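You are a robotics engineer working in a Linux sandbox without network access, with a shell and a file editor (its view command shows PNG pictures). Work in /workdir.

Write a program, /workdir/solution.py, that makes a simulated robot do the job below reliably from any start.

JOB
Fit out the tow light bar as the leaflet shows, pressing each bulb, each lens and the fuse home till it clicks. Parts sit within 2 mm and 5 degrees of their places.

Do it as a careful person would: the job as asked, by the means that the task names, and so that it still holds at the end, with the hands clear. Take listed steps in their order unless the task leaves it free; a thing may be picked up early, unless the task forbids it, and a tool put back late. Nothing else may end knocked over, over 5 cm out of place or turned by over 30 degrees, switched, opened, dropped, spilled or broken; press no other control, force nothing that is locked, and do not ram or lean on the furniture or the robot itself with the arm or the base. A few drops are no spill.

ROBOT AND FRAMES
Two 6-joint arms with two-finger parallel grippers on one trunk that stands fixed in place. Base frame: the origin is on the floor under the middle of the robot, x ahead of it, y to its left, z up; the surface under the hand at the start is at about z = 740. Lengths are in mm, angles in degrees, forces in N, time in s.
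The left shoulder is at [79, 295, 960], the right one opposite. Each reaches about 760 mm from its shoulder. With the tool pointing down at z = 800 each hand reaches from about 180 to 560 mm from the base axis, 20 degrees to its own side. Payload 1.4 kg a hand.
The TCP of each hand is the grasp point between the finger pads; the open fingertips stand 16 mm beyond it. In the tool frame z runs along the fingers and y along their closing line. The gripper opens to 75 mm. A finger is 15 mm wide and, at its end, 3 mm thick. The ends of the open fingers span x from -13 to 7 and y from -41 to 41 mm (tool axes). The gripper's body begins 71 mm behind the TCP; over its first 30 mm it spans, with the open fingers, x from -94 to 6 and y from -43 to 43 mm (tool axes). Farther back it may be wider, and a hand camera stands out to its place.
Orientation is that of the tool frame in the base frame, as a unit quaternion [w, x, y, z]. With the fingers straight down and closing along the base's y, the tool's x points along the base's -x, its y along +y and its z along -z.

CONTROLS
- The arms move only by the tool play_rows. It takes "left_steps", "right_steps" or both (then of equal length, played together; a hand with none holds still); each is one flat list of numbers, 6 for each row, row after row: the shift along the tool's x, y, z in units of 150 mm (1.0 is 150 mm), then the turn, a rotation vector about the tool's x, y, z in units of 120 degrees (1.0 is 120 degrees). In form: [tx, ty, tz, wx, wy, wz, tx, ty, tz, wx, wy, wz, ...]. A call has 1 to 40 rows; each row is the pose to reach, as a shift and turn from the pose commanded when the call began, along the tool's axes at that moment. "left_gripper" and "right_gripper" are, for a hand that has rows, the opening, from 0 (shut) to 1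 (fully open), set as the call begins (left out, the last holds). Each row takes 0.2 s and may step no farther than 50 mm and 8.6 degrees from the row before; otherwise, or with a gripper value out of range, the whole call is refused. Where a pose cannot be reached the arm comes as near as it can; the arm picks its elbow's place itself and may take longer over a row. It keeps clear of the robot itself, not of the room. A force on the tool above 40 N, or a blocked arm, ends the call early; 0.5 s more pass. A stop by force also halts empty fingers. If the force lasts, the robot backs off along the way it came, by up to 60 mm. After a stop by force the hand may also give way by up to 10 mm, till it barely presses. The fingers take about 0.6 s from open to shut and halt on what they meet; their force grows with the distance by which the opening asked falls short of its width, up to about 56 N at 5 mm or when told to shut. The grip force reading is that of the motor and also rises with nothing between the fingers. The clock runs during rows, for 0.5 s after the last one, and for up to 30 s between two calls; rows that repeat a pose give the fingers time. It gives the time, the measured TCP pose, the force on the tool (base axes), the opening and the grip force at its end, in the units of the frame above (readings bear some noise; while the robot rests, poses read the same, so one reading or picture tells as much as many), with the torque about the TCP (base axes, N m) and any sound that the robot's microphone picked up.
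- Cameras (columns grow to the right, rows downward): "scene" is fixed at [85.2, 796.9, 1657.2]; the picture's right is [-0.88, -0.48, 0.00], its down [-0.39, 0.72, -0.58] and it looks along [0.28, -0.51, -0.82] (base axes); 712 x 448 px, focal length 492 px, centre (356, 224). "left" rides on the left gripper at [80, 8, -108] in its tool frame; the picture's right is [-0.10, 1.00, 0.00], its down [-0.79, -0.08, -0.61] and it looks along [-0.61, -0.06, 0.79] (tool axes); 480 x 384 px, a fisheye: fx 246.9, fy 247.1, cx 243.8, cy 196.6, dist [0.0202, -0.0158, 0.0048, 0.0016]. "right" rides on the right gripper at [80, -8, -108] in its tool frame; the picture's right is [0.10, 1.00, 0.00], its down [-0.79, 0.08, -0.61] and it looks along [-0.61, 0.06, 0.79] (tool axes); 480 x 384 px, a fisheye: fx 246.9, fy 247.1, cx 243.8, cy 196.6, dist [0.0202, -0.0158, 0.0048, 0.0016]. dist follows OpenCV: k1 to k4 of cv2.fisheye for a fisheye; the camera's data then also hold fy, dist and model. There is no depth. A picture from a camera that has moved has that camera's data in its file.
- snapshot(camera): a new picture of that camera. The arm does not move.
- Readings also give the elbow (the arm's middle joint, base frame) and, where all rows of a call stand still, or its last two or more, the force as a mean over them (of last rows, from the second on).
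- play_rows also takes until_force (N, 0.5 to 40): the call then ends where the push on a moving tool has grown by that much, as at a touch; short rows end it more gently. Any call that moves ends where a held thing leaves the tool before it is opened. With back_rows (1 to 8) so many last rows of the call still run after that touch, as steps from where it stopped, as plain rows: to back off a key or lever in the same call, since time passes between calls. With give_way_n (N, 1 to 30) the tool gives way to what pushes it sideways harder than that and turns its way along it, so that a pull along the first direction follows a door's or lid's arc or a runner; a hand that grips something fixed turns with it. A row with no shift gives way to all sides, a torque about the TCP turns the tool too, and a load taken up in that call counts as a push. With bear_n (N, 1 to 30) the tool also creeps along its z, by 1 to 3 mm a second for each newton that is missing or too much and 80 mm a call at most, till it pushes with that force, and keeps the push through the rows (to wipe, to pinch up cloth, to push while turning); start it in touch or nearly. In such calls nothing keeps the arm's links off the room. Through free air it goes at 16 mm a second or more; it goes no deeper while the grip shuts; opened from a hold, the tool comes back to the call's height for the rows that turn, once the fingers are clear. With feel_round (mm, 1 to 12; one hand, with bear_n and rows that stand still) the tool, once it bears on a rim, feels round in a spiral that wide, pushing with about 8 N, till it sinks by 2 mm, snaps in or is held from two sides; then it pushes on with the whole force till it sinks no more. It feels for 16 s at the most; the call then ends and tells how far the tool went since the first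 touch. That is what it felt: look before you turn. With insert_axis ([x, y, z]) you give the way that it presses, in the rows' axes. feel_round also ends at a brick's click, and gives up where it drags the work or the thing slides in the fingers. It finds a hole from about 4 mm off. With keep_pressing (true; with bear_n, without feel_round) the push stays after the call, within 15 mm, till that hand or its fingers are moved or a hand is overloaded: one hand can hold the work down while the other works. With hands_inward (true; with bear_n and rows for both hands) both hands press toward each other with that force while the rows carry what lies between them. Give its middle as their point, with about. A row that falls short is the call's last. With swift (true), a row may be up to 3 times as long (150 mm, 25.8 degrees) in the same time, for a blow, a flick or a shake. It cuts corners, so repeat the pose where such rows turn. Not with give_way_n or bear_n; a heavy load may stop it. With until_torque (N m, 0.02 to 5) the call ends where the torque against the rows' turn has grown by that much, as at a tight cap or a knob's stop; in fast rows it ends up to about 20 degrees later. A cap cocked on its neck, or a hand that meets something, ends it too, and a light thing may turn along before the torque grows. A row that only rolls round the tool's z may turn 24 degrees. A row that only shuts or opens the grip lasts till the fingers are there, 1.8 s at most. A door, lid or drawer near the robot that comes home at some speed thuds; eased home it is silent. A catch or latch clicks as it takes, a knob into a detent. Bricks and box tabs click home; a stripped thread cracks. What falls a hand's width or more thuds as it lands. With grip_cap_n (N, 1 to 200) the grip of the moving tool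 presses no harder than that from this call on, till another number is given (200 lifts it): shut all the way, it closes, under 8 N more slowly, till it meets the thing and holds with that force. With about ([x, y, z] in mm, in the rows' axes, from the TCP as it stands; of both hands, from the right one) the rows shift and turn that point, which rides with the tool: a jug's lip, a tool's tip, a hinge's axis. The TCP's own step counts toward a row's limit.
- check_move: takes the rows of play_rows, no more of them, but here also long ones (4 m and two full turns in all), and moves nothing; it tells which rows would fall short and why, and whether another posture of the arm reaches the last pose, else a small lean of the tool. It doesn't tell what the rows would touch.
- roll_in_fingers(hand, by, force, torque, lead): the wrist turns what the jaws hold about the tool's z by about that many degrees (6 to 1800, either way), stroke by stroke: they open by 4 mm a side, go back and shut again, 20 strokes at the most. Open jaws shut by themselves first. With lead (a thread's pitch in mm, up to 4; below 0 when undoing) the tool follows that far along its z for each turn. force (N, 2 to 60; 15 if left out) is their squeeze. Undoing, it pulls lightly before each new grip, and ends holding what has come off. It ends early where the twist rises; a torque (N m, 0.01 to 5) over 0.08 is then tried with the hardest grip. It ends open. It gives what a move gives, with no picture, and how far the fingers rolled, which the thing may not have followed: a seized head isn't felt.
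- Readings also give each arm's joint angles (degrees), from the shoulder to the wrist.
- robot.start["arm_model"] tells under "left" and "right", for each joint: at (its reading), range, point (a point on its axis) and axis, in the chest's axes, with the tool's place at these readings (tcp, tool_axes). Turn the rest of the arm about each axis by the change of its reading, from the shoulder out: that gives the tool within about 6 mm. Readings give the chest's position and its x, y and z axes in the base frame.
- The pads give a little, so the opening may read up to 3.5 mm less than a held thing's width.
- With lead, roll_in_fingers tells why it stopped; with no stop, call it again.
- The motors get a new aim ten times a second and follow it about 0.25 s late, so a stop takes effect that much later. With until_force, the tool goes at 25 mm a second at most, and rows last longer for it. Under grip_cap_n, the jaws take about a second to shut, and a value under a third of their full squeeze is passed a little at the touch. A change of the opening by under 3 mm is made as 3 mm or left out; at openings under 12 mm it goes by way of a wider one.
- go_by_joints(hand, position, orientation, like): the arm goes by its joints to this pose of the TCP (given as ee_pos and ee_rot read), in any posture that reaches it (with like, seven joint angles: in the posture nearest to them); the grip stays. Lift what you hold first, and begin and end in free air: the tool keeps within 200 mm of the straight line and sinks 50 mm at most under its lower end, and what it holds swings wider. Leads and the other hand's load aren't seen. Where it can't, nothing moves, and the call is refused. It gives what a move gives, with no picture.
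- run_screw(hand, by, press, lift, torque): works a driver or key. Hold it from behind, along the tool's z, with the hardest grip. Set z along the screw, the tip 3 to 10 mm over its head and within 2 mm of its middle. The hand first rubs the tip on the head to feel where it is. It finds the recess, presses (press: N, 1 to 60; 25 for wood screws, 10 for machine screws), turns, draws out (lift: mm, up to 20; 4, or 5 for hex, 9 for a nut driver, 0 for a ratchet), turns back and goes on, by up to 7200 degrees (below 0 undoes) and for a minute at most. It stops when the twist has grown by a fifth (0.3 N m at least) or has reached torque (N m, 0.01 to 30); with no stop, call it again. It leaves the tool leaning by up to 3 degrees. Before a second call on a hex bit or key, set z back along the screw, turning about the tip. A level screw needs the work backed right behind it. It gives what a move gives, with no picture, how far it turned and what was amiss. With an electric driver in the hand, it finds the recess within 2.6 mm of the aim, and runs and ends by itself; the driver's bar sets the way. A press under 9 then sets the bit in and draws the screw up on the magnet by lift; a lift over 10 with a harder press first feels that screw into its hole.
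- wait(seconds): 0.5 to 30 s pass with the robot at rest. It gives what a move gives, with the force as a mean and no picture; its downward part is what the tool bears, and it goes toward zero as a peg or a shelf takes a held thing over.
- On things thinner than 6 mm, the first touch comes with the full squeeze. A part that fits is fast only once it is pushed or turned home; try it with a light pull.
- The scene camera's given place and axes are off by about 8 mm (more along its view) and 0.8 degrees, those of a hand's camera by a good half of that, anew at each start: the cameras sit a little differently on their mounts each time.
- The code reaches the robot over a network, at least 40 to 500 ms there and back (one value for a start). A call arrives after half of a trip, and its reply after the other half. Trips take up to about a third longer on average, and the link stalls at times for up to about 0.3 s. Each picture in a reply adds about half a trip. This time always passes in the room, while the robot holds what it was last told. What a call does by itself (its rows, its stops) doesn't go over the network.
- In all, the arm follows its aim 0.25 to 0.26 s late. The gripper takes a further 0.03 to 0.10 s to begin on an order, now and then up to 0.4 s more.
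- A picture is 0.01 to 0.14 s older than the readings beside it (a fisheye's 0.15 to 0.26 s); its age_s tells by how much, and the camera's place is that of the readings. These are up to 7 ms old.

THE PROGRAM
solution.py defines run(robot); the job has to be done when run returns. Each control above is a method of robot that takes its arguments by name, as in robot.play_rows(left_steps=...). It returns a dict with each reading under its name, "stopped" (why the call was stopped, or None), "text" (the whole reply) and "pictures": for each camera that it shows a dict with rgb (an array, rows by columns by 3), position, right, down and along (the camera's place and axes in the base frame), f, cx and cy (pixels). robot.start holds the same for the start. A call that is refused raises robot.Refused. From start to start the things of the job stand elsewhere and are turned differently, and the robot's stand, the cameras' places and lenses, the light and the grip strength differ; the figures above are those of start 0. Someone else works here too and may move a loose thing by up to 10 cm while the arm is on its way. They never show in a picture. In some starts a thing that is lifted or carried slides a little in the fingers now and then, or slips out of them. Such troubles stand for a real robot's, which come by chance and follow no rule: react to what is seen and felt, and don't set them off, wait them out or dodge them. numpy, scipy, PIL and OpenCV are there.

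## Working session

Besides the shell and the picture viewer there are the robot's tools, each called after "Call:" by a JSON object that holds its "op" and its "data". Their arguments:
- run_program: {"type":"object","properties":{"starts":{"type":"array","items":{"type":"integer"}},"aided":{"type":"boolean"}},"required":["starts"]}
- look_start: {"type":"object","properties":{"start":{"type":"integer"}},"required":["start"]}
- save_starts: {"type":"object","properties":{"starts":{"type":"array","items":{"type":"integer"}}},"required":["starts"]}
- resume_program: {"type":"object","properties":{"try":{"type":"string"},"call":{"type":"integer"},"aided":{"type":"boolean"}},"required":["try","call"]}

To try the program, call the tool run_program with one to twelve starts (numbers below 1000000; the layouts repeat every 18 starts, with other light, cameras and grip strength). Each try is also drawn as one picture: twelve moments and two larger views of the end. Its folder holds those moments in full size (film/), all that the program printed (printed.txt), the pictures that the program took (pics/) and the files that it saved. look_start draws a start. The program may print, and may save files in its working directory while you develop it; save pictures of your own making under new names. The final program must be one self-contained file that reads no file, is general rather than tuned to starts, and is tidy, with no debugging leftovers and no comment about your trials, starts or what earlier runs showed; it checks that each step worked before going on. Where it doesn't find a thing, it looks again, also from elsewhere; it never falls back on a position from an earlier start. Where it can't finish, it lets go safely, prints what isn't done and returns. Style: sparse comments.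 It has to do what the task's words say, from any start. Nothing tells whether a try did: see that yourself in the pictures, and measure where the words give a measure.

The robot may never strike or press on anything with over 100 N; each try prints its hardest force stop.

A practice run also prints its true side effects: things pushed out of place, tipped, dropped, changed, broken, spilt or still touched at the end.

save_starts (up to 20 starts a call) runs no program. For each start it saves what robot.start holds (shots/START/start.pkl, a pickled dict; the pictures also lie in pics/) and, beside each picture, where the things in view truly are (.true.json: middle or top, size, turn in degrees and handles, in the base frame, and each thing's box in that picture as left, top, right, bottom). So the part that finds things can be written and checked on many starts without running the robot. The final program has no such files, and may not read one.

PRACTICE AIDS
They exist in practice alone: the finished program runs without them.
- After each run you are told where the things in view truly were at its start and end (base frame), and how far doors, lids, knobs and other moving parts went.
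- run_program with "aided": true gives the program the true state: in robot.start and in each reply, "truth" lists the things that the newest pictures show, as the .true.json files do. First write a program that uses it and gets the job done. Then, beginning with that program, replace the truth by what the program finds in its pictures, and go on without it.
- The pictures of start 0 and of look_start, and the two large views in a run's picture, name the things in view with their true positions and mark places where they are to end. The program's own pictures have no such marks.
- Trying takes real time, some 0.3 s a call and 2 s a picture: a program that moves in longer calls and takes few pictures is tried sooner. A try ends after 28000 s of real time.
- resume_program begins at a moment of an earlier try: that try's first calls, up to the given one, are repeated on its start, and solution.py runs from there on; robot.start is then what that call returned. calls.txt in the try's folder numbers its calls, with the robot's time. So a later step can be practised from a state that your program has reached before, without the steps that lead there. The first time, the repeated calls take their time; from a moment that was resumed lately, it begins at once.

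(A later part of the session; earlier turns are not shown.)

Call:
{"op": "run_program", "data": {"starts": [500,501,502,503,504,505,506,507,508,509,510,511], "aided": false}}

```text
start 500: the program ran to its end; ended at 1308 s after 744 calls; force stops 0; side effects: none; picture: runs/037_start500/film.png
truly, at the start (base frame, mm): reflector cup middle [657.0, 323.0, 748.0], turned 119.0 degrees; reflector cup middle [325.0, 380.0, 748.0], turned -70.0 degrees; reflector cup middle [474.0, -269.0, 748.0], turned 21.0 degrees; reflector cup middle [479.0, 230.0, 748.0], turned -150.0 degrees; reflector cup middle [278.0, -273.0, 748.0], turned -92.0 degrees; push-in bulb middle [383.0, -279.0, 751.0], turned -124.0 degrees; amber beehive lens middle [495.0, -411.0, 768.0], turned 41.0 degrees; push-in bulb middle [336.0, 134.0, 751.0], turned -177.0 degrees; red beehive lens middle [572.0, 265.0, 768.0], turned -47.0 degrees; push-in bulb middle [336.0, -57.0, 751.0], turned 89.0 degrees; white beehive lens middle [515.0, -530.0, 768.0], turned 83.0 degrees; push-in bulb middle [492.0, 55.0, 751.0], turned -142.0 degrees; red beehive lens middle [304.0, -152.0, 768.0], turned 42.0 degrees; push-in bulb middle [393.0, -158.0, 751.0], turned -109.0 degrees; amber beehive lens middle [415.0, 337.0, 768.0], turned 60.0 degrees; green fuse middle [635.0, -89.0, 744.0], turned 156.0 degrees
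truly, at the end (base frame, mm): amber beehive lens middle [560.0, -185.0, 809.0], turned 70.0 degrees; red beehive lens middle [560.0, 70.0, 809.0], turned -80.0 degrees; white beehive lens middle [560.0, -15.0, 809.0], turned 143.0 degrees; red beehive lens middle [560.0, -100.0, 809.0], turned 11.0 degrees; amber beehive lens middle [560.0, 155.0, 809.0], turned 44.0 degrees; green fuse middle [560.0, -260.0, 797.0], turned 91.0 degrees
All parts are fitted.

start 501: the program ran to its end; ended at 1492 s after 837 calls; force stops 0; side effects: none; picture: runs/037_start501/film.png
truly, at the start (base frame, mm): reflector cup middle [471.0, 193.0, 748.0], turned -3.0 degrees; reflector cup middle [234.0, 72.0, 748.0], turned -160.0 degrees; reflector cup middle [295.0, -305.0, 748.0], turned -64.0 degrees; reflector cup middle [663.0, 189.0, 748.0], turned 18.0 degrees; reflector cup middle [574.0, -243.0, 748.0], turned 99.0 degrees; push-in bulb middle [433.0, 46.0, 751.0], turned -25.0 degrees; amber beehive lens middle [256.0, -533.0, 768.0], turned 158.0 degrees; push-in bulb middle [441.0, -182.0, 751.0], turned 90.0 degrees; red beehive lens middle [291.0, -129.0, 768.0], turned -31.0 degrees; push-in bulb middle [574.0, 12.0, 751.0], turned 135.0 degrees; white beehive lens middle [660.0, -453.0, 768.0], turned -115.0 degrees; push-in bulb middle [411.0, -303.0, 751.0], turned -87.0 degrees; red beehive lens middle [396.0, -509.0, 768.0], turned 165.0 degrees; push-in bulb middle [392.0, 165.0, 751.0], turned -108.0 degrees; amber beehive lens middle [341.0, 320.0, 768.0], turned 93.0 degrees; green fuse middle [328.0, -14.0, 744.0], turned 91.0 degrees
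truly, at the end (base frame, mm): reflector cup middle [510.0, -235.0, 788.0], turned -79.0 degrees; push-in bulb middle [510.0, -235.0, 806.0], turned -154.0 degrees; red beehive lens middle [510.0, 20.0, 809.0], turned -2.0 degrees; white beehive lens middle [510.0, -65.0, 809.0], turned -68.0 degrees; red beehive lens middle [510.0, -150.0, 809.0], turned -152.0 degrees; amber beehive lens middle [510.0, 105.0, 809.0], turned 64.0 degrees; green fuse middle [510.0, -310.0, 797.0], turned 90.0 degrees
Setback: the white lens is no longer there
All parts are fitted.

start 502: the program ran to its end; ended at 1523 s after 939 calls; force stops 0; side effects: none; picture: runs/037_start502/film.png
truly, at the start (base frame, mm): reflector cup middle [242.0, 43.0, 748.0], turned 47.0 degrees; reflector cup middle [477.0, 69.0, 748.0], turned -15.0 degrees; reflector cup middle [566.0, -625.0, 748.0], turned 172.0 degrees; reflector cup middle [649.0, -111.0, 748.0], turned 173.0 degrees; reflector cup middle [579.0, -714.0, 748.0], turned 118.0 degrees; push-in bulb middle [298.0, -402.0, 751.0], turned -146.0 degrees; amber beehive lens middle [225.0, -562.0, 768.0], turned -85.0 degrees; push-in bulb middle [576.0, -308.0, 751.0], turned 20.0 degrees; red beehive lens middle [584.0, 88.0, 768.0], turned 43.0 degrees; push-in bulb middle [441.0, -145.0, 751.0], turned -62.0 degrees; white beehive lens middle [339.0, -625.0, 768.0], turned 33.0 degrees; push-in bulb middle [480.0, -584.0, 751.0], turned 41.0 degrees; red beehive lens middle [414.0, -508.0, 768.0], turned -1.0 degrees; push-in bulb middle [341.0, -493.0, 751.0], turned 14.0 degrees; amber beehive lens middle [206.0, -120.0, 768.0], turned 174.0 degrees; green fuse middle [576.0, -142.0,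 744.0], turned 62.0 degrees
truly, at the end (base frame, mm): amber beehive lens middle [510.0, -95.0, 809.0], turned -11.0 degrees; red beehive lens middle [510.0, -180.0, 809.0], turned 43.0 degrees; white beehive lens middle [510.0, -265.0, 809.0], turned 95.0 degrees; red beehive lens middle [510.0, -350.0, 809.0], turned 14.0 degrees; amber beehive lens middle [510.0, -435.0, 809.0], turned 38.0 degrees; green fuse middle [510.0, -510.0, 797.0], turned 90.0 degrees; scrap tray middle [422.0, 765.0, 755.0], turned -90.0 degrees; bulb block middle [393.0, -287.0, 749.0], turned -90.0 degrees
Setback: no fuse is in sight and in reach
All parts are fitted.

start 503: the program ran to its end; ended at 1759 s after 1049 calls; force stops 0; side effects: none; picture: runs/037_start503/film.png
truly, at the start (base frame, mm): reflector cup middle [554.0, 72.0, 748.0], turned 66.0 degrees; reflector cup middle [477.0, 162.0, 748.0], turned -169.0 degrees; reflector cup middle [505.0, -525.0, 748.0], turned 93.0 degrees; reflector cup middle [468.0, 98.0, 748.0], turned 98.0 degrees; reflector cup middle [424.0, -553.0, 748.0], turned 110.0 degrees; push-in bulb middle [292.0, -62.0, 751.0], turned 16.0 degrees; amber beehive lens middle [534.0, -636.0, 768.0], turned 4.0 degrees; push-in bulb middle [371.0, -49.0, 751.0], turned -177.0 degrees; red beehive lens middle [494.0, 267.0, 768.0], turned 2.0 degrees; push-in bulb middle [486.0, -261.0, 751.0], turned 179.0 degrees; white beehive lens middle [324.0, -230.0, 768.0], turned -48.0 degrees; push-in bulb middle [622.0, -355.0, 751.0], turned 102.0 degrees; red beehive lens middle [283.0, -447.0, 768.0], turned -16.0 degrees; push-in bulb middle [493.0, -109.0, 751.0], turned 91.0 degrees; amber beehive lens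 middle [352.0, -117.0, 768.0], turned 88.0 degrees; green fuse middle [623.0, -288.0, 744.0], turned -180.0 degrees
truly, at the end (base frame, mm): reflector cup middle [560.0, -45.0, 788.0], turned 174.0 degrees; reflector cup middle [560.0, -385.0, 788.0], turned 172.0 degrees; reflector cup middle [560.0, -130.0, 788.0], turned 63.0 degrees; push-in bulb middle [560.0, -130.0, 806.0], turned 118.0 degrees; amber beehive lens middle [560.0, -45.0, 809.0], turned 67.0 degrees; red beehive lens middle [560.0, -130.0, 809.0], turned -28.0 degrees; push-in bulb middle [560.0, -45.0, 806.0], turned 157.0 degrees; white beehive lens middle [560.0, -215.0, 809.0], turned -49.0 degrees; red beehive lens middle [560.0, -300.0, 809.0], turned 44.0 degrees; push-in bulb middle [560.0, -385.0, 806.0], turned -112.0 degrees; amber beehive lens middle [560.0, -385.0, 809.0], turned 42.0 degrees; green fuse middle [560.0, -460.0, 797.0], turned 90.0 degrees; scrap tray middle [472.0, 815.0, 755.0], turned -90.0 degrees
Setback: the cup is not between the fingers as it should be
Setback: cup 3 is not home
Setback: the cup has turned or slipped in the fingers
Setback: right arm: stopped in row 6 (right hand): the held thing left the tool; the commanded pose is now the measured one
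Setback: lost the bulb
All parts are fitted.

start 504: the program ran to its end; ended at 1745 s after 983 calls; force stops 0; side effects: none; picture: runs/037_start504/film.png
truly, at the start (base frame, mm): reflector cup middle [312.0, 411.0, 748.0], turned 3.0 degrees; reflector cup middle [544.0, 541.0, 748.0], turned 148.0 degrees; reflector cup middle [641.0, -21.0, 748.0], turned -170.0 degrees; reflector cup middle [731.0, 508.0, 748.0], turned 50.0 degrees; reflector cup middle [675.0, -232.0, 748.0], turned 155.0 degrees; push-in bulb middle [497.0, 237.0, 751.0], turned 118.0 degrees; amber beehive lens middle [506.0, -215.0, 768.0], turned -60.0 degrees; push-in bulb middle [491.0, 407.0, 754.0], turned 76.0 degrees; red beehive lens middle [314.0, 627.0, 768.0], turned 15.0 degrees; push-in bulb middle [482.0, 36.0, 751.0], turned 126.0 degrees; white beehive lens middle [608.0, -320.0, 768.0], turned 53.0 degrees; push-in bulb middle [259.0, 33.0, 751.0], turned -168.0 degrees; red beehive lens middle [234.0, -112.0, 768.0], turned 120.0 degrees; push-in bulb middle [494.0, 116.0, 751.0], turned 76.0 degrees; amber beehive lens middle [343.0, 235.0, 768.0], turned -100.0 degrees; green fuse middle [349.0, 10.0, 744.0], turned 22.0 degrees
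truly, at the end (base frame, mm): amber beehive lens middle [560.0, 15.0, 809.0], turned -40.0 degrees; red beehive lens middle [560.0, 270.0, 809.0], turned -44.0 degrees; white beehive lens middle [560.0, 185.0, 809.0], turned 129.0 degrees; red beehive lens middle [560.0, 100.0, 809.0], turned -107.0 degrees; amber beehive lens middle [560.0, 355.0, 809.0], turned -84.0 degrees; green fuse middle [560.0, -60.0, 797.0], turned 90.0 degrees
truly, parts that move: card box lid flap turns from 90 (shut) to 0 (open) degrees: 0 at the start, 0 to 0 on the way, 0 at the end
Setback: the fingers do not get round the part
Setback: no room to take the bulb this way
All parts are fitted.

start 505: the program ran to its end; ended at 1398 s after 811 calls; force stops 0; side effects: none; picture: runs/037_start505/film.png
truly, at the start (base frame, mm): reflector cup middle [231.0, 609.0, 748.0], turned -102.0 degrees; reflector cup middle [440.0, 565.0, 748.0], turned 28.0 degrees; reflector cup middle [314.0, 64.0, 748.0], turned -89.0 degrees; reflector cup middle [462.0, 664.0, 748.0], turned 46.0 degrees; reflector cup middle [475.0, 18.0, 748.0], turned -54.0 degrees; push-in bulb middle [523.0, 586.0, 751.0], turned -21.0 degrees; amber beehive lens middle [629.0, -106.0, 768.0], turned -108.0 degrees; push-in bulb middle [567.0, 256.0, 751.0], turned -90.0 degrees; red beehive lens middle [324.0, 478.0, 768.0], turned 1.0 degrees; push-in bulb middle [389.0, 88.0, 751.0], turned -158.0 degrees; white beehive lens middle [508.0, -137.0, 768.0], turned 68.0 degrees; push-in bulb middle [325.0, 204.0, 751.0], turned -174.0 degrees; red beehive lens middle [259.0, 222.0, 768.0], turned -5.0 degrees; push-in bulb middle [322.0, 294.0, 751.0], turned -109.0 degrees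; amber beehive lens middle [589.0, 564.0, 768.0], turned 31.0 degrees; green fuse middle [554.0, -18.0, 744.0], turned -27.0 degrees
truly, at the end (base frame, mm): amber beehive lens middle [510.0, 505.0, 809.0], turned -59.0 degrees; red beehive lens middle [510.0, 420.0, 809.0], turned -18.0 degrees; white beehive lens middle [510.0, 335.0, 809.0], turned 113.0 degrees; red beehive lens middle [510.0, 250.0, 809.0], turned 56.0 degrees; amber beehive lens middle [510.0, 165.0, 809.0], turned -15.0 degrees; green fuse middle [510.0, 90.0, 797.0], turned 90.0 degrees; card box left lid wing middle [333.0, -814.0, 741.0], turned to 0.0 degrees (shut 90.0, open 0.0); card box lid flap middle [445.0, -715.0, 741.0], turned to 0.0 degrees (shut 90.0, open 0.0); bulb block middle [393.0, 313.0, 749.0], turned -90.0 degrees; card box lid middle [445.0, -817.0, 741.0], turned to 0.0 degrees (shut 90.0, open 0.0); card box left back ear middle [323.0, -925.0, 741.0], turned to 0.0 degrees (shut 90.0, open 0.0)
truly, parts that move: card box left lid wing turns from 90 (shut) to 0 (open) degrees: 0 at the start, 0 to 0 on the way, 0 at the end; card box lid flap turns from 90 (shut) to 0 (open) degrees: 0 at the start, 0 to 0 on the way, 0 at the end; card box lid turns from 90 (shut) to 0 (open) degrees: 0 at the start, 0 to 0 on the way, 0 at the end; card box left back ear turns from 90 (shut) to 0 (open) degrees: 0 at the start, 0 to 0 on the way, 0 at the end
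All parts are fitted.

start 506: the program ran to its end; ended at 1413 s after 805 calls; force stops 0; side effects: none; picture: runs/037_start506/film.png
truly, at the start (base frame, mm): reflector cup middle [302.0, 140.0, 748.0], turned 113.0 degrees; reflector cup middle [323.0, 393.0, 748.0], turned 40.0 degrees; reflector cup middle [285.0, -217.0, 748.0], turned -139.0 degrees; reflector cup middle [632.0, 475.0, 748.0], turned -122.0 degrees; reflector cup middle [380.0, -300.0, 748.0], turned 81.0 degrees; push-in bulb middle [400.0, 16.0, 751.0], turned -119.0 degrees; amber beehive lens middle [482.0, -462.0, 768.0], turned -180.0 degrees; push-in bulb middle [343.0, 6.0, 751.0], turned 122.0 degrees; red beehive lens middle [606.0, 338.0, 768.0], turned -179.0 degrees; push-in bulb middle [299.0, -128.0, 751.0], turned -115.0 degrees; white beehive lens middle [385.0, -211.0, 768.0], turned -81.0 degrees; push-in bulb middle [289.0, -365.0, 751.0], turned -135.0 degrees; red beehive lens middle [636.0, -304.0, 768.0], turned -59.0 degrees; push-in bulb middle [567.0, -5.0, 751.0], turned -26.0 degrees; amber beehive lens middle [274.0, 217.0, 768.0], turned -7.0 degrees; green fuse middle [594.0, -128.0, 744.0], turned 129.0 degrees
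truly, at the end (base frame, mm): amber beehive lens middle [510.0, -135.0, 809.0], turned -151.0 degrees; red beehive lens middle [510.0, 120.0, 809.0], turned 166.0 degrees; white beehive lens middle [510.0, 35.0, 809.0], turned -69.0 degrees; red beehive lens middle [510.0, -50.0, 809.0], turned -27.0 degrees; amber beehive lens middle [510.0, 205.0, 809.0], turned 24.0 degrees; green fuse middle [510.0, -210.0, 797.0], turned 90.0 degrees
All parts are fitted.

start 507: the program ran to its end; ended at 1636 s after 854 calls; force stops 0; side effects: none; picture: runs/037_start507/film.png
truly, at the start (base frame, mm): reflector cup middle [422.0, 424.0, 748.0], turned -14.0 degrees; reflector cup middle [583.0, 368.0, 748.0], turned -35.0 degrees; reflector cup middle [581.0, -160.0, 748.0], turned 175.0 degrees; reflector cup middle [589.0, 199.0, 748.0], turned -44.0 degrees; reflector cup middle [610.0, -367.0, 748.0], turned -135.0 degrees; push-in bulb middle [592.0, 315.0, 751.0], turned 85.0 degrees; amber beehive lens middle [416.0, -314.0, 768.0], turned 61.0 degrees; push-in bulb middle [359.0, 287.0, 751.0], turned 128.0 degrees; red beehive lens middle [200.0, 203.0, 768.0], turned 90.0 degrees; push-in bulb middle [284.0, -14.0, 751.0], turned -179.0 degrees; white beehive lens middle [590.0, -535.0, 768.0], turned 160.0 degrees; push-in bulb middle [346.0, -185.0, 751.0], turned -2.0 degrees; red beehive lens middle [574.0, 32.0, 768.0], turned 65.0 degrees; push-in bulb middle [288.0, -126.0, 751.0], turned -125.0 degrees; amber beehive lens middle [433.0, 246.0, 768.0], turned 137.0 degrees; green fuse middle [357.0, -234.0, 744.0], turned 11.0 degrees
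truly, at the end (base frame, mm): amber beehive lens middle [510.0, -185.0, 809.0], turned 76.0 degrees; red beehive lens middle [510.0, 70.0, 809.0], turned 134.0 degrees; white beehive lens middle [510.0, -15.0, 809.0], turned -132.0 degrees; red beehive lens middle [510.0, -100.0, 809.0], turned -11.0 degrees; amber beehive lens middle [510.0, 155.0, 809.0], turned 121.0 degrees; green fuse middle [510.0, -260.0, 797.0], turned 90.0 degrees
Setback: the red lens is no longer there
All parts are fitted.

start 508: the program ran to its end; ended at 1706 s after 879 calls; force stops 0; side effects: none; picture: runs/037_start508/film.png
truly, at the start (base frame, mm): reflector cup middle [590.0, 261.0, 748.0], turned 26.0 degrees; reflector cup middle [226.0, 335.0, 748.0], turned -3.0 degrees; reflector cup middle [559.0, -602.0, 748.0], turned -105.0 degrees; reflector cup middle [505.0, 261.0, 748.0], turned 133.0 degrees; reflector cup middle [618.0, -343.0, 748.0], turned 136.0 degrees; push-in bulb middle [357.0, 296.0, 751.0], turned -51.0 degrees; amber beehive lens middle [482.0, -383.0, 768.0], turned -11.0 degrees; push-in bulb middle [427.0, 123.0, 751.0], turned -97.0 degrees; red beehive lens middle [284.0, -149.0, 768.0], turned -130.0 degrees; push-in bulb middle [344.0, 136.0, 751.0], turned 93.0 degrees; white beehive lens middle [282.0, -264.0, 768.0], turned 21.0 degrees; push-in bulb middle [434.0, -131.0, 751.0], turned 93.0 degrees; red beehive lens middle [411.0, -304.0, 768.0], turned -80.0 degrees; push-in bulb middle [444.0, -69.0, 751.0], turned -95.0 degrees; amber beehive lens middle [341.0, 224.0, 768.0], turned 148.0 degrees; green fuse middle [296.0, -363.0, 744.0], turned -29.0 degrees
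truly, at the end (base frame, mm): reflector cup middle [510.0, -236.0, 788.0], turned 12.0 degrees; amber beehive lens middle [510.0, -235.0, 809.0], turned 64.0 degrees; red beehive lens middle [510.0, 20.0, 809.0], turned -101.0 degrees; white beehive lens middle [510.0, -65.0, 809.0], turned 2.0 degrees; push-in bulb middle [510.0, -235.0, 806.0], turned 90.0 degrees; red beehive lens middle [510.0, -150.0, 809.0], turned -65.0 degrees; amber beehive lens middle [510.0, 105.0, 809.0], turned 135.0 degrees; green fuse middle [510.0, -310.0, 797.0], turned 90.0 degrees
Setback: the cup is not between the fingers as it should be
All parts are fitted.

start 509: the program ran to its end; ended at 1822 s after 854 calls; force stops 0; side effects: none; picture: runs/037_start509/film.png
truly, at the start (base frame, mm): reflector cup middle [301.0, 120.0, 748.0], turned -136.0 degrees; reflector cup middle [250.0, 298.0, 748.0], turned 86.0 degrees; reflector cup middle [319.0, -305.0, 748.0], turned 146.0 degrees; reflector cup middle [626.0, 257.0, 748.0], turned 90.0 degrees; reflector cup middle [323.0, -214.0, 748.0], turned 75.0 degrees; push-in bulb middle [258.0, 202.0, 751.0], turned 50.0 degrees; amber beehive lens middle [417.0, -480.0, 768.0], turned -15.0 degrees; push-in bulb middle [422.0, 118.0, 751.0], turned -74.0 degrees; red beehive lens middle [306.0, -115.0, 768.0], turned -8.0 degrees; push-in bulb middle [442.0, -332.0, 751.0], turned 121.0 degrees; white beehive lens middle [396.0, -401.0, 768.0], turned -9.0 degrees; push-in bulb middle [563.0, -134.0, 751.0], turned -108.0 degrees; red beehive lens middle [576.0, -431.0, 768.0], turned 80.0 degrees; push-in bulb middle [436.0, 43.0, 751.0], turned 113.0 degrees; amber beehive lens middle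 [452.0, 352.0, 768.0], turned -156.0 degrees; green fuse middle [586.0, -201.0, 744.0], turned -1.0 degrees
truly, at the end (base frame, mm): reflector cup middle [510.0, -236.0, 788.0], turned 8.0 degrees; amber beehive lens middle [510.0, -235.0, 809.0], turned 31.0 degrees; red beehive lens middle [510.0, 20.0, 809.0], turned 28.0 degrees; white beehive lens middle [510.0, -65.0, 809.0], turned 34.0 degrees; push-in bulb middle [510.0, -235.0, 806.0], turned 162.0 degrees; red beehive lens middle [510.0, -150.0, 809.0], turned 111.0 degrees; amber beehive lens middle [510.0, 105.0, 809.0], turned 174.0 degrees; green fuse middle [510.0, -310.0, 797.0], turned 89.0 degrees
All parts are fitted.

start 510: the program ran to its end; ended at 1365 s after 760 calls; force stops 0; side effects: none; picture: runs/037_start510/film.png
truly, at the start (base frame, mm): reflector cup middle [314.0, 269.0, 748.0], turned -140.0 degrees; reflector cup middle [602.0, 434.0, 748.0], turned 167.0 degrees; reflector cup middle [563.0, -367.0, 748.0], turned -9.0 degrees; reflector cup middle [464.0, 410.0, 748.0], turned 28.0 degrees; reflector cup middle [626.0, -280.0, 748.0], turned -21.0 degrees; push-in bulb middle [307.0, 50.0, 751.0], turned 121.0 degrees; amber beehive lens middle [342.0, -186.0, 768.0], turned 171.0 degrees; push-in bulb middle [353.0, 84.0, 751.0], turned 178.0 degrees; red beehive lens middle [523.0, 259.0, 768.0], turned 21.0 degrees; push-in bulb middle [313.0, -31.0, 751.0], turned 47.0 degrees; white beehive lens middle [299.0, -272.0, 768.0], turned 162.0 degrees; push-in bulb middle [302.0, 203.0, 751.0], turned 117.0 degrees; red beehive lens middle [657.0, -456.0, 768.0], turned -63.0 degrees; push-in bulb middle [629.0, -1.0, 751.0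], turned 33.0 degrees; amber beehive lens middle [614.0, 246.0, 768.0], turned -67.0 degrees; green fuse middle [367.0, -90.0, 744.0], turned 140.0 degrees
truly, at the end (base frame, mm): amber beehive lens middle [560.0, -185.0, 809.0], turned 171.0 degrees; red beehive lens middle [560.0, 70.0, 809.0], turned 22.0 degrees; white beehive lens middle [560.0, -15.0, 809.0], turned -152.0 degrees; red beehive lens middle [560.0, -100.0, 809.0], turned -36.0 degrees; amber beehive lens middle [560.0, 155.0, 809.0], turned -97.0 degrees; green fuse middle [560.0, -260.0, 797.0], turned 91.0 degrees
All parts are fitted.

start 511: the program ran to its end; ended at 3420 s after 1531 calls; force stops 0; side effects: none; picture: runs/037_start511/film.png
truly, at the start (base frame, mm): reflector cup middle [588.0, 252.0, 748.0], turned -57.0 degrees; reflector cup middle [335.0, 139.0, 748.0], turned 87.0 degrees; reflector cup middle [273.0, -473.0, 748.0], turned -152.0 degrees; reflector cup middle [292.0, 320.0, 748.0], turned -57.0 degrees; reflector cup middle [444.0, -447.0, 748.0], turned 87.0 degrees; push-in bulb middle [354.0, -75.0, 751.0], turned 104.0 degrees; amber beehive lens middle [243.0, -346.0, 768.0], turned 68.0 degrees; push-in bulb middle [250.0, 26.0, 751.0], turned -59.0 degrees; red beehive lens middle [578.0, 40.0, 768.0], turned 125.0 degrees; push-in bulb middle [267.0, -129.0, 751.0], turned -148.0 degrees; white beehive lens middle [351.0, -407.0, 768.0], turned 96.0 degrees; push-in bulb middle [259.0, -69.0, 751.0], turned -52.0 degrees; red beehive lens middle [606.0, -413.0, 768.0], turned -37.0 degrees; push-in bulb middle [407.0, -249.0, 751.0], turned 120.0 degrees; amber beehive lens middle [415.0, 203.0, 768.0], turned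 152.0 degrees; green fuse middle [314.0, 25.0, 744.0], turned -13.0 degrees
truly, at the end (base frame, mm): reflector cup middle [510.0, -186.0, 788.0], turned 41.0 degrees; amber beehive lens middle [179.0, -6.0, 763.0], turned -169.0 degrees; red beehive lens middle [510.0, 70.0, 809.0], turned 81.0 degrees; white beehive lens middle [510.0, -15.0, 809.0], turned 142.0 degrees; red beehive lens middle [510.0, -100.0, 809.0], turned 6.0 degrees; push-in bulb middle [510.0, -185.0, 806.0], turned -164.0 degrees; amber beehive lens middle [510.0, 155.0, 809.0], turned 152.0 degrees; green fuse middle [314.0, 25.0, 744.0], turned -13.0 degrees
Setback: the red lens is no longer there
Setback: right arm: stopped in row 8 (right hand): the held thing left the tool; the commanded pose is now the measured one
Setback: lost the amber lens
Setback: no amber lens is in sight and in reach
Setback: no amber lens is in sight and in reach
Setback: no amber lens is in sight and in reach
Setback: no amber lens is in sight and in reach
Setback: no amber lens is in sight and in reach
Setback: no amber lens is in sight and in reach
Setback: no amber lens is in sight and in reach
Setback: no amber lens is in sight and in reach
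Setback: no amber lens is in sight and in reach
Setback: no amber lens is in sight and in reach
Setback: no amber lens is in sight and in reach
Setback: no amber lens is in sight and in reach
Setback: no amber lens is in sight and in reach
Setback: no amber lens is in sight and in reach
Setback: no amber lens is in sight and in reach
Setback: no amber lens is in sight and in reach
Setback: no amber lens is in sight and in reach
Stopped: no amber lens could be fitted
Not fitted: amber lens 1, fuse
```

```bash
cd /workdir
ls runs/037_start501/film runs/037_start511/film
```

```text
runs/037_start501/film:
00_0s.png
01_37s.png
02_77s.png
03_171s.png
04_249s.png
05_362s.png
06_507s.png
07_702s.png
08_926s.png
09_1141s.png
10_1333s.png
11_1492s.png

runs/037_start511/film:
00_0s.png
01_73s.png
02_140s.png
03_328s.png
04_509s.png
05_903s.png
06_1114s.png
07_1524s.png
08_1877s.png
09_2576s.png
10_3013s.png
11_3420s.png
```

View /workdir/runs/037_start501/film.png

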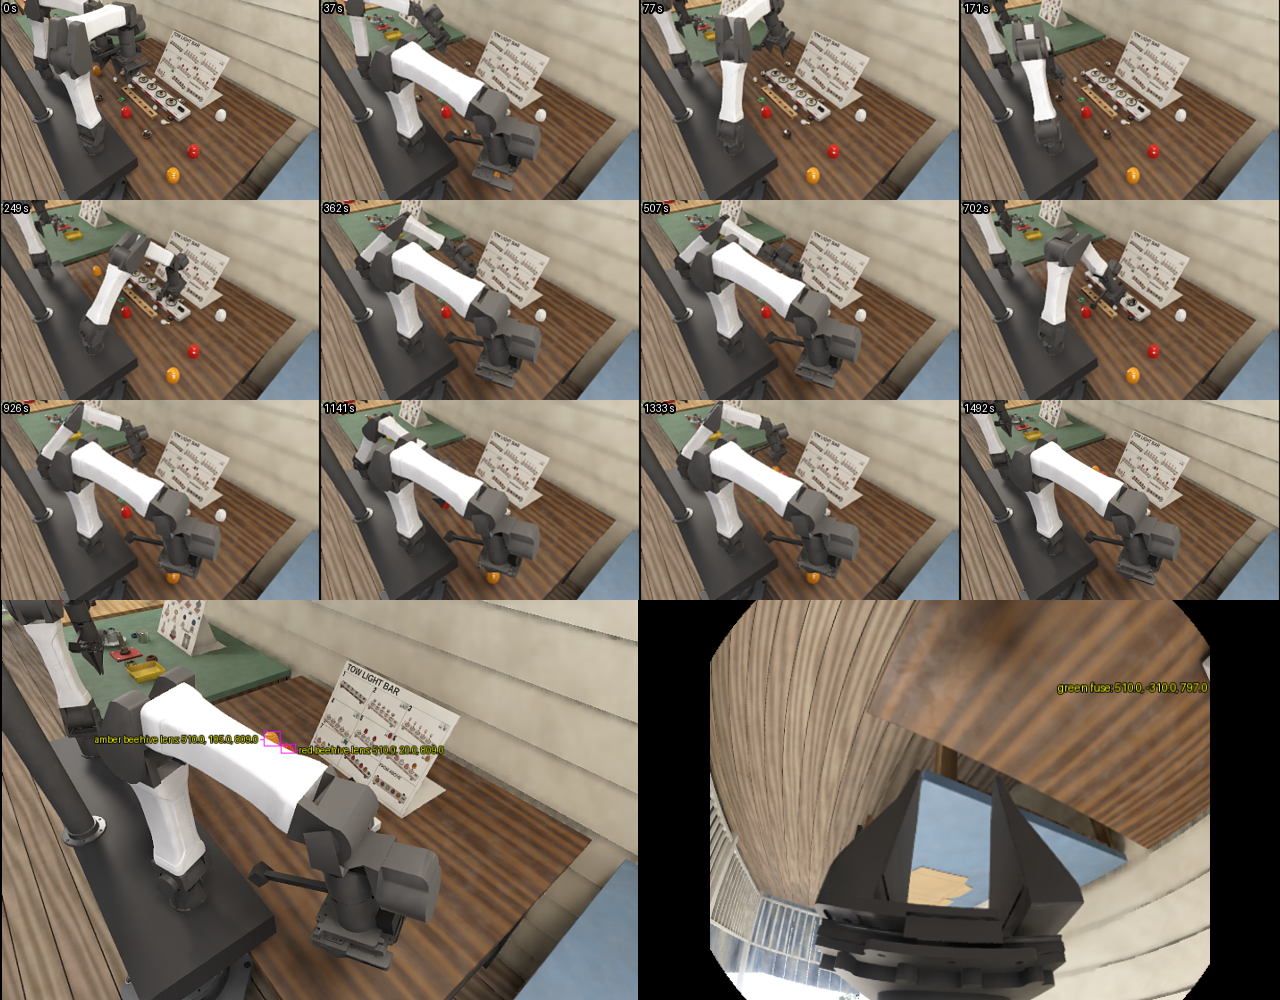

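View /workdir/runs/037_start511/film.png

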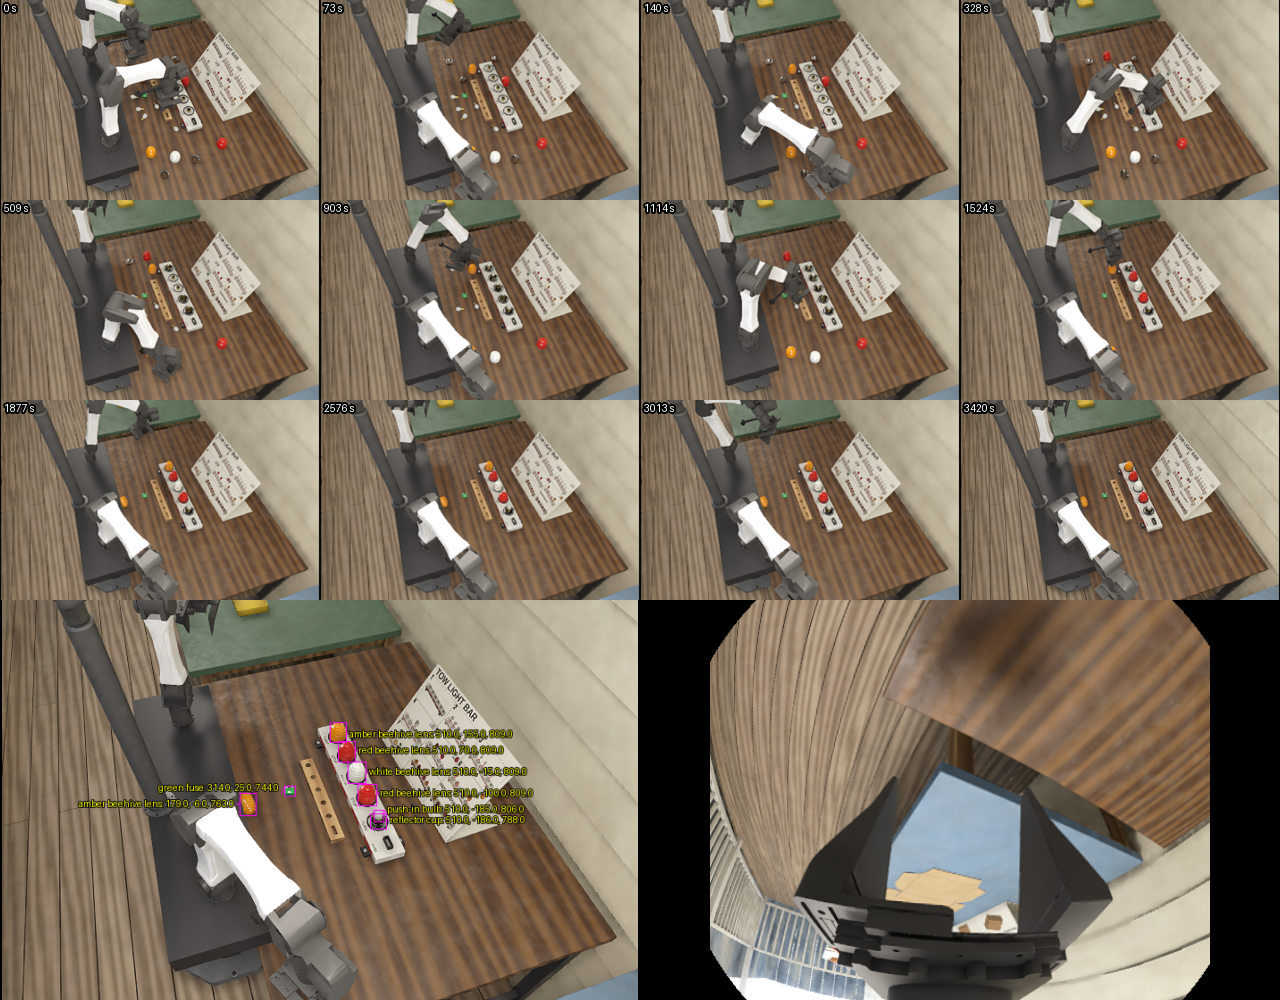

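```bash
cd /workdir; cmp solution.py bak/final_c.py && echo same; wc -l solution.py; ls runs | tail -30; ls runs/037_start501; ls runs/037_start501/pics | tail -20; cat runs/037_start501/printed.txt; tail -5 runs/037_start501/calls.txt | cut -c1-300
```

```text
same
1897 solution.py
035_start403
035_start404
035_start405
035_start406
035_start407
035_start408
035_start409
035_start410
035_start411
035_start412
036_start414
036_start422
036_start423
036_start424
036_start427
036_start429
036_start430
036_start432
037_start500
037_start501
037_start502
037_start503
037_start504
037_start505
037_start506
037_start507
037_start508
037_start509
037_start510
037_start511
calls.txt
film
film.png
pics
printed.txt
solution.py
786_left.json
786_left.png
801_right.json
801_right.png
808_right.json
808_right.png
811_right.json
811_right.png
822_right.json
822_right.png
836_right.json
836_right.png
850_right.json
850_right.png
860_right.json
860_right.png
865_right.json
865_right.png
880_right.json
880_right.png
Setback: the white lens is no longer there
All parts are fitted.
833 1483.3 s play_rows
834 1485.3 s play_rows
835 1487.0 s play_rows
836 1488.4 s play_rows
837 1492.2 s play_rows
```

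```bash
cd /workdir; cat sheet.py; ls runs/037_start501/film; ls runs/037_start501/pics | grep png | tail -32 | tr '\n' ' '
```

```text
import sys, glob, re, cv2, numpy as np
run, a, b, out = sys.argv[1], int(sys.argv[2]), int(sys.argv[3]), sys.argv[4]
files = sorted((int(re.search(r'/(\d+)_', f.split('pics')[1])[1]), f) for f in glob.glob(f'runs/{run}/pics/*.png'))
ims = []
for n, f in files:
    if a <= n <= b and 'scene' not in f:
        im = cv2.imread(f); cv2.putText(im, f.split('/')[-1], (5, 20), 0, 0.7, (0, 255, 255), 2); ims.append(im)
cols = 4
while len(ims) % cols: ims.append(np.zeros_like(ims[0]))
cv2.imwrite(out, np.vstack([np.hstack(ims[i:i+cols]) for i in range(0, len(ims), cols)]))
print(len(ims))
00_0s.png
01_37s.png
02_77s.png
03_171s.png
04_249s.png
05_362s.png
06_507s.png
07_702s.png
08_926s.png
09_1141s.png
10_1333s.png
11_1492s.png
597_right.png 602_right.png 604_right.png 606_right.png 608_right.png 610_right.png 618_right.png 621_right.png 637_right.png 653_left.png 660_left.png 664_left.png 681_left.png 695_right.png 704_right.png 707_right.png 719_right.png 735_right.png 750_left.png 757_left.png 760_left.png 772_left.png 786_left.png 801_right.png 808_right.png 811_right.png 822_right.png 836_right.png 850_right.png 860_right.png 865_right.png 880_right.png 
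```

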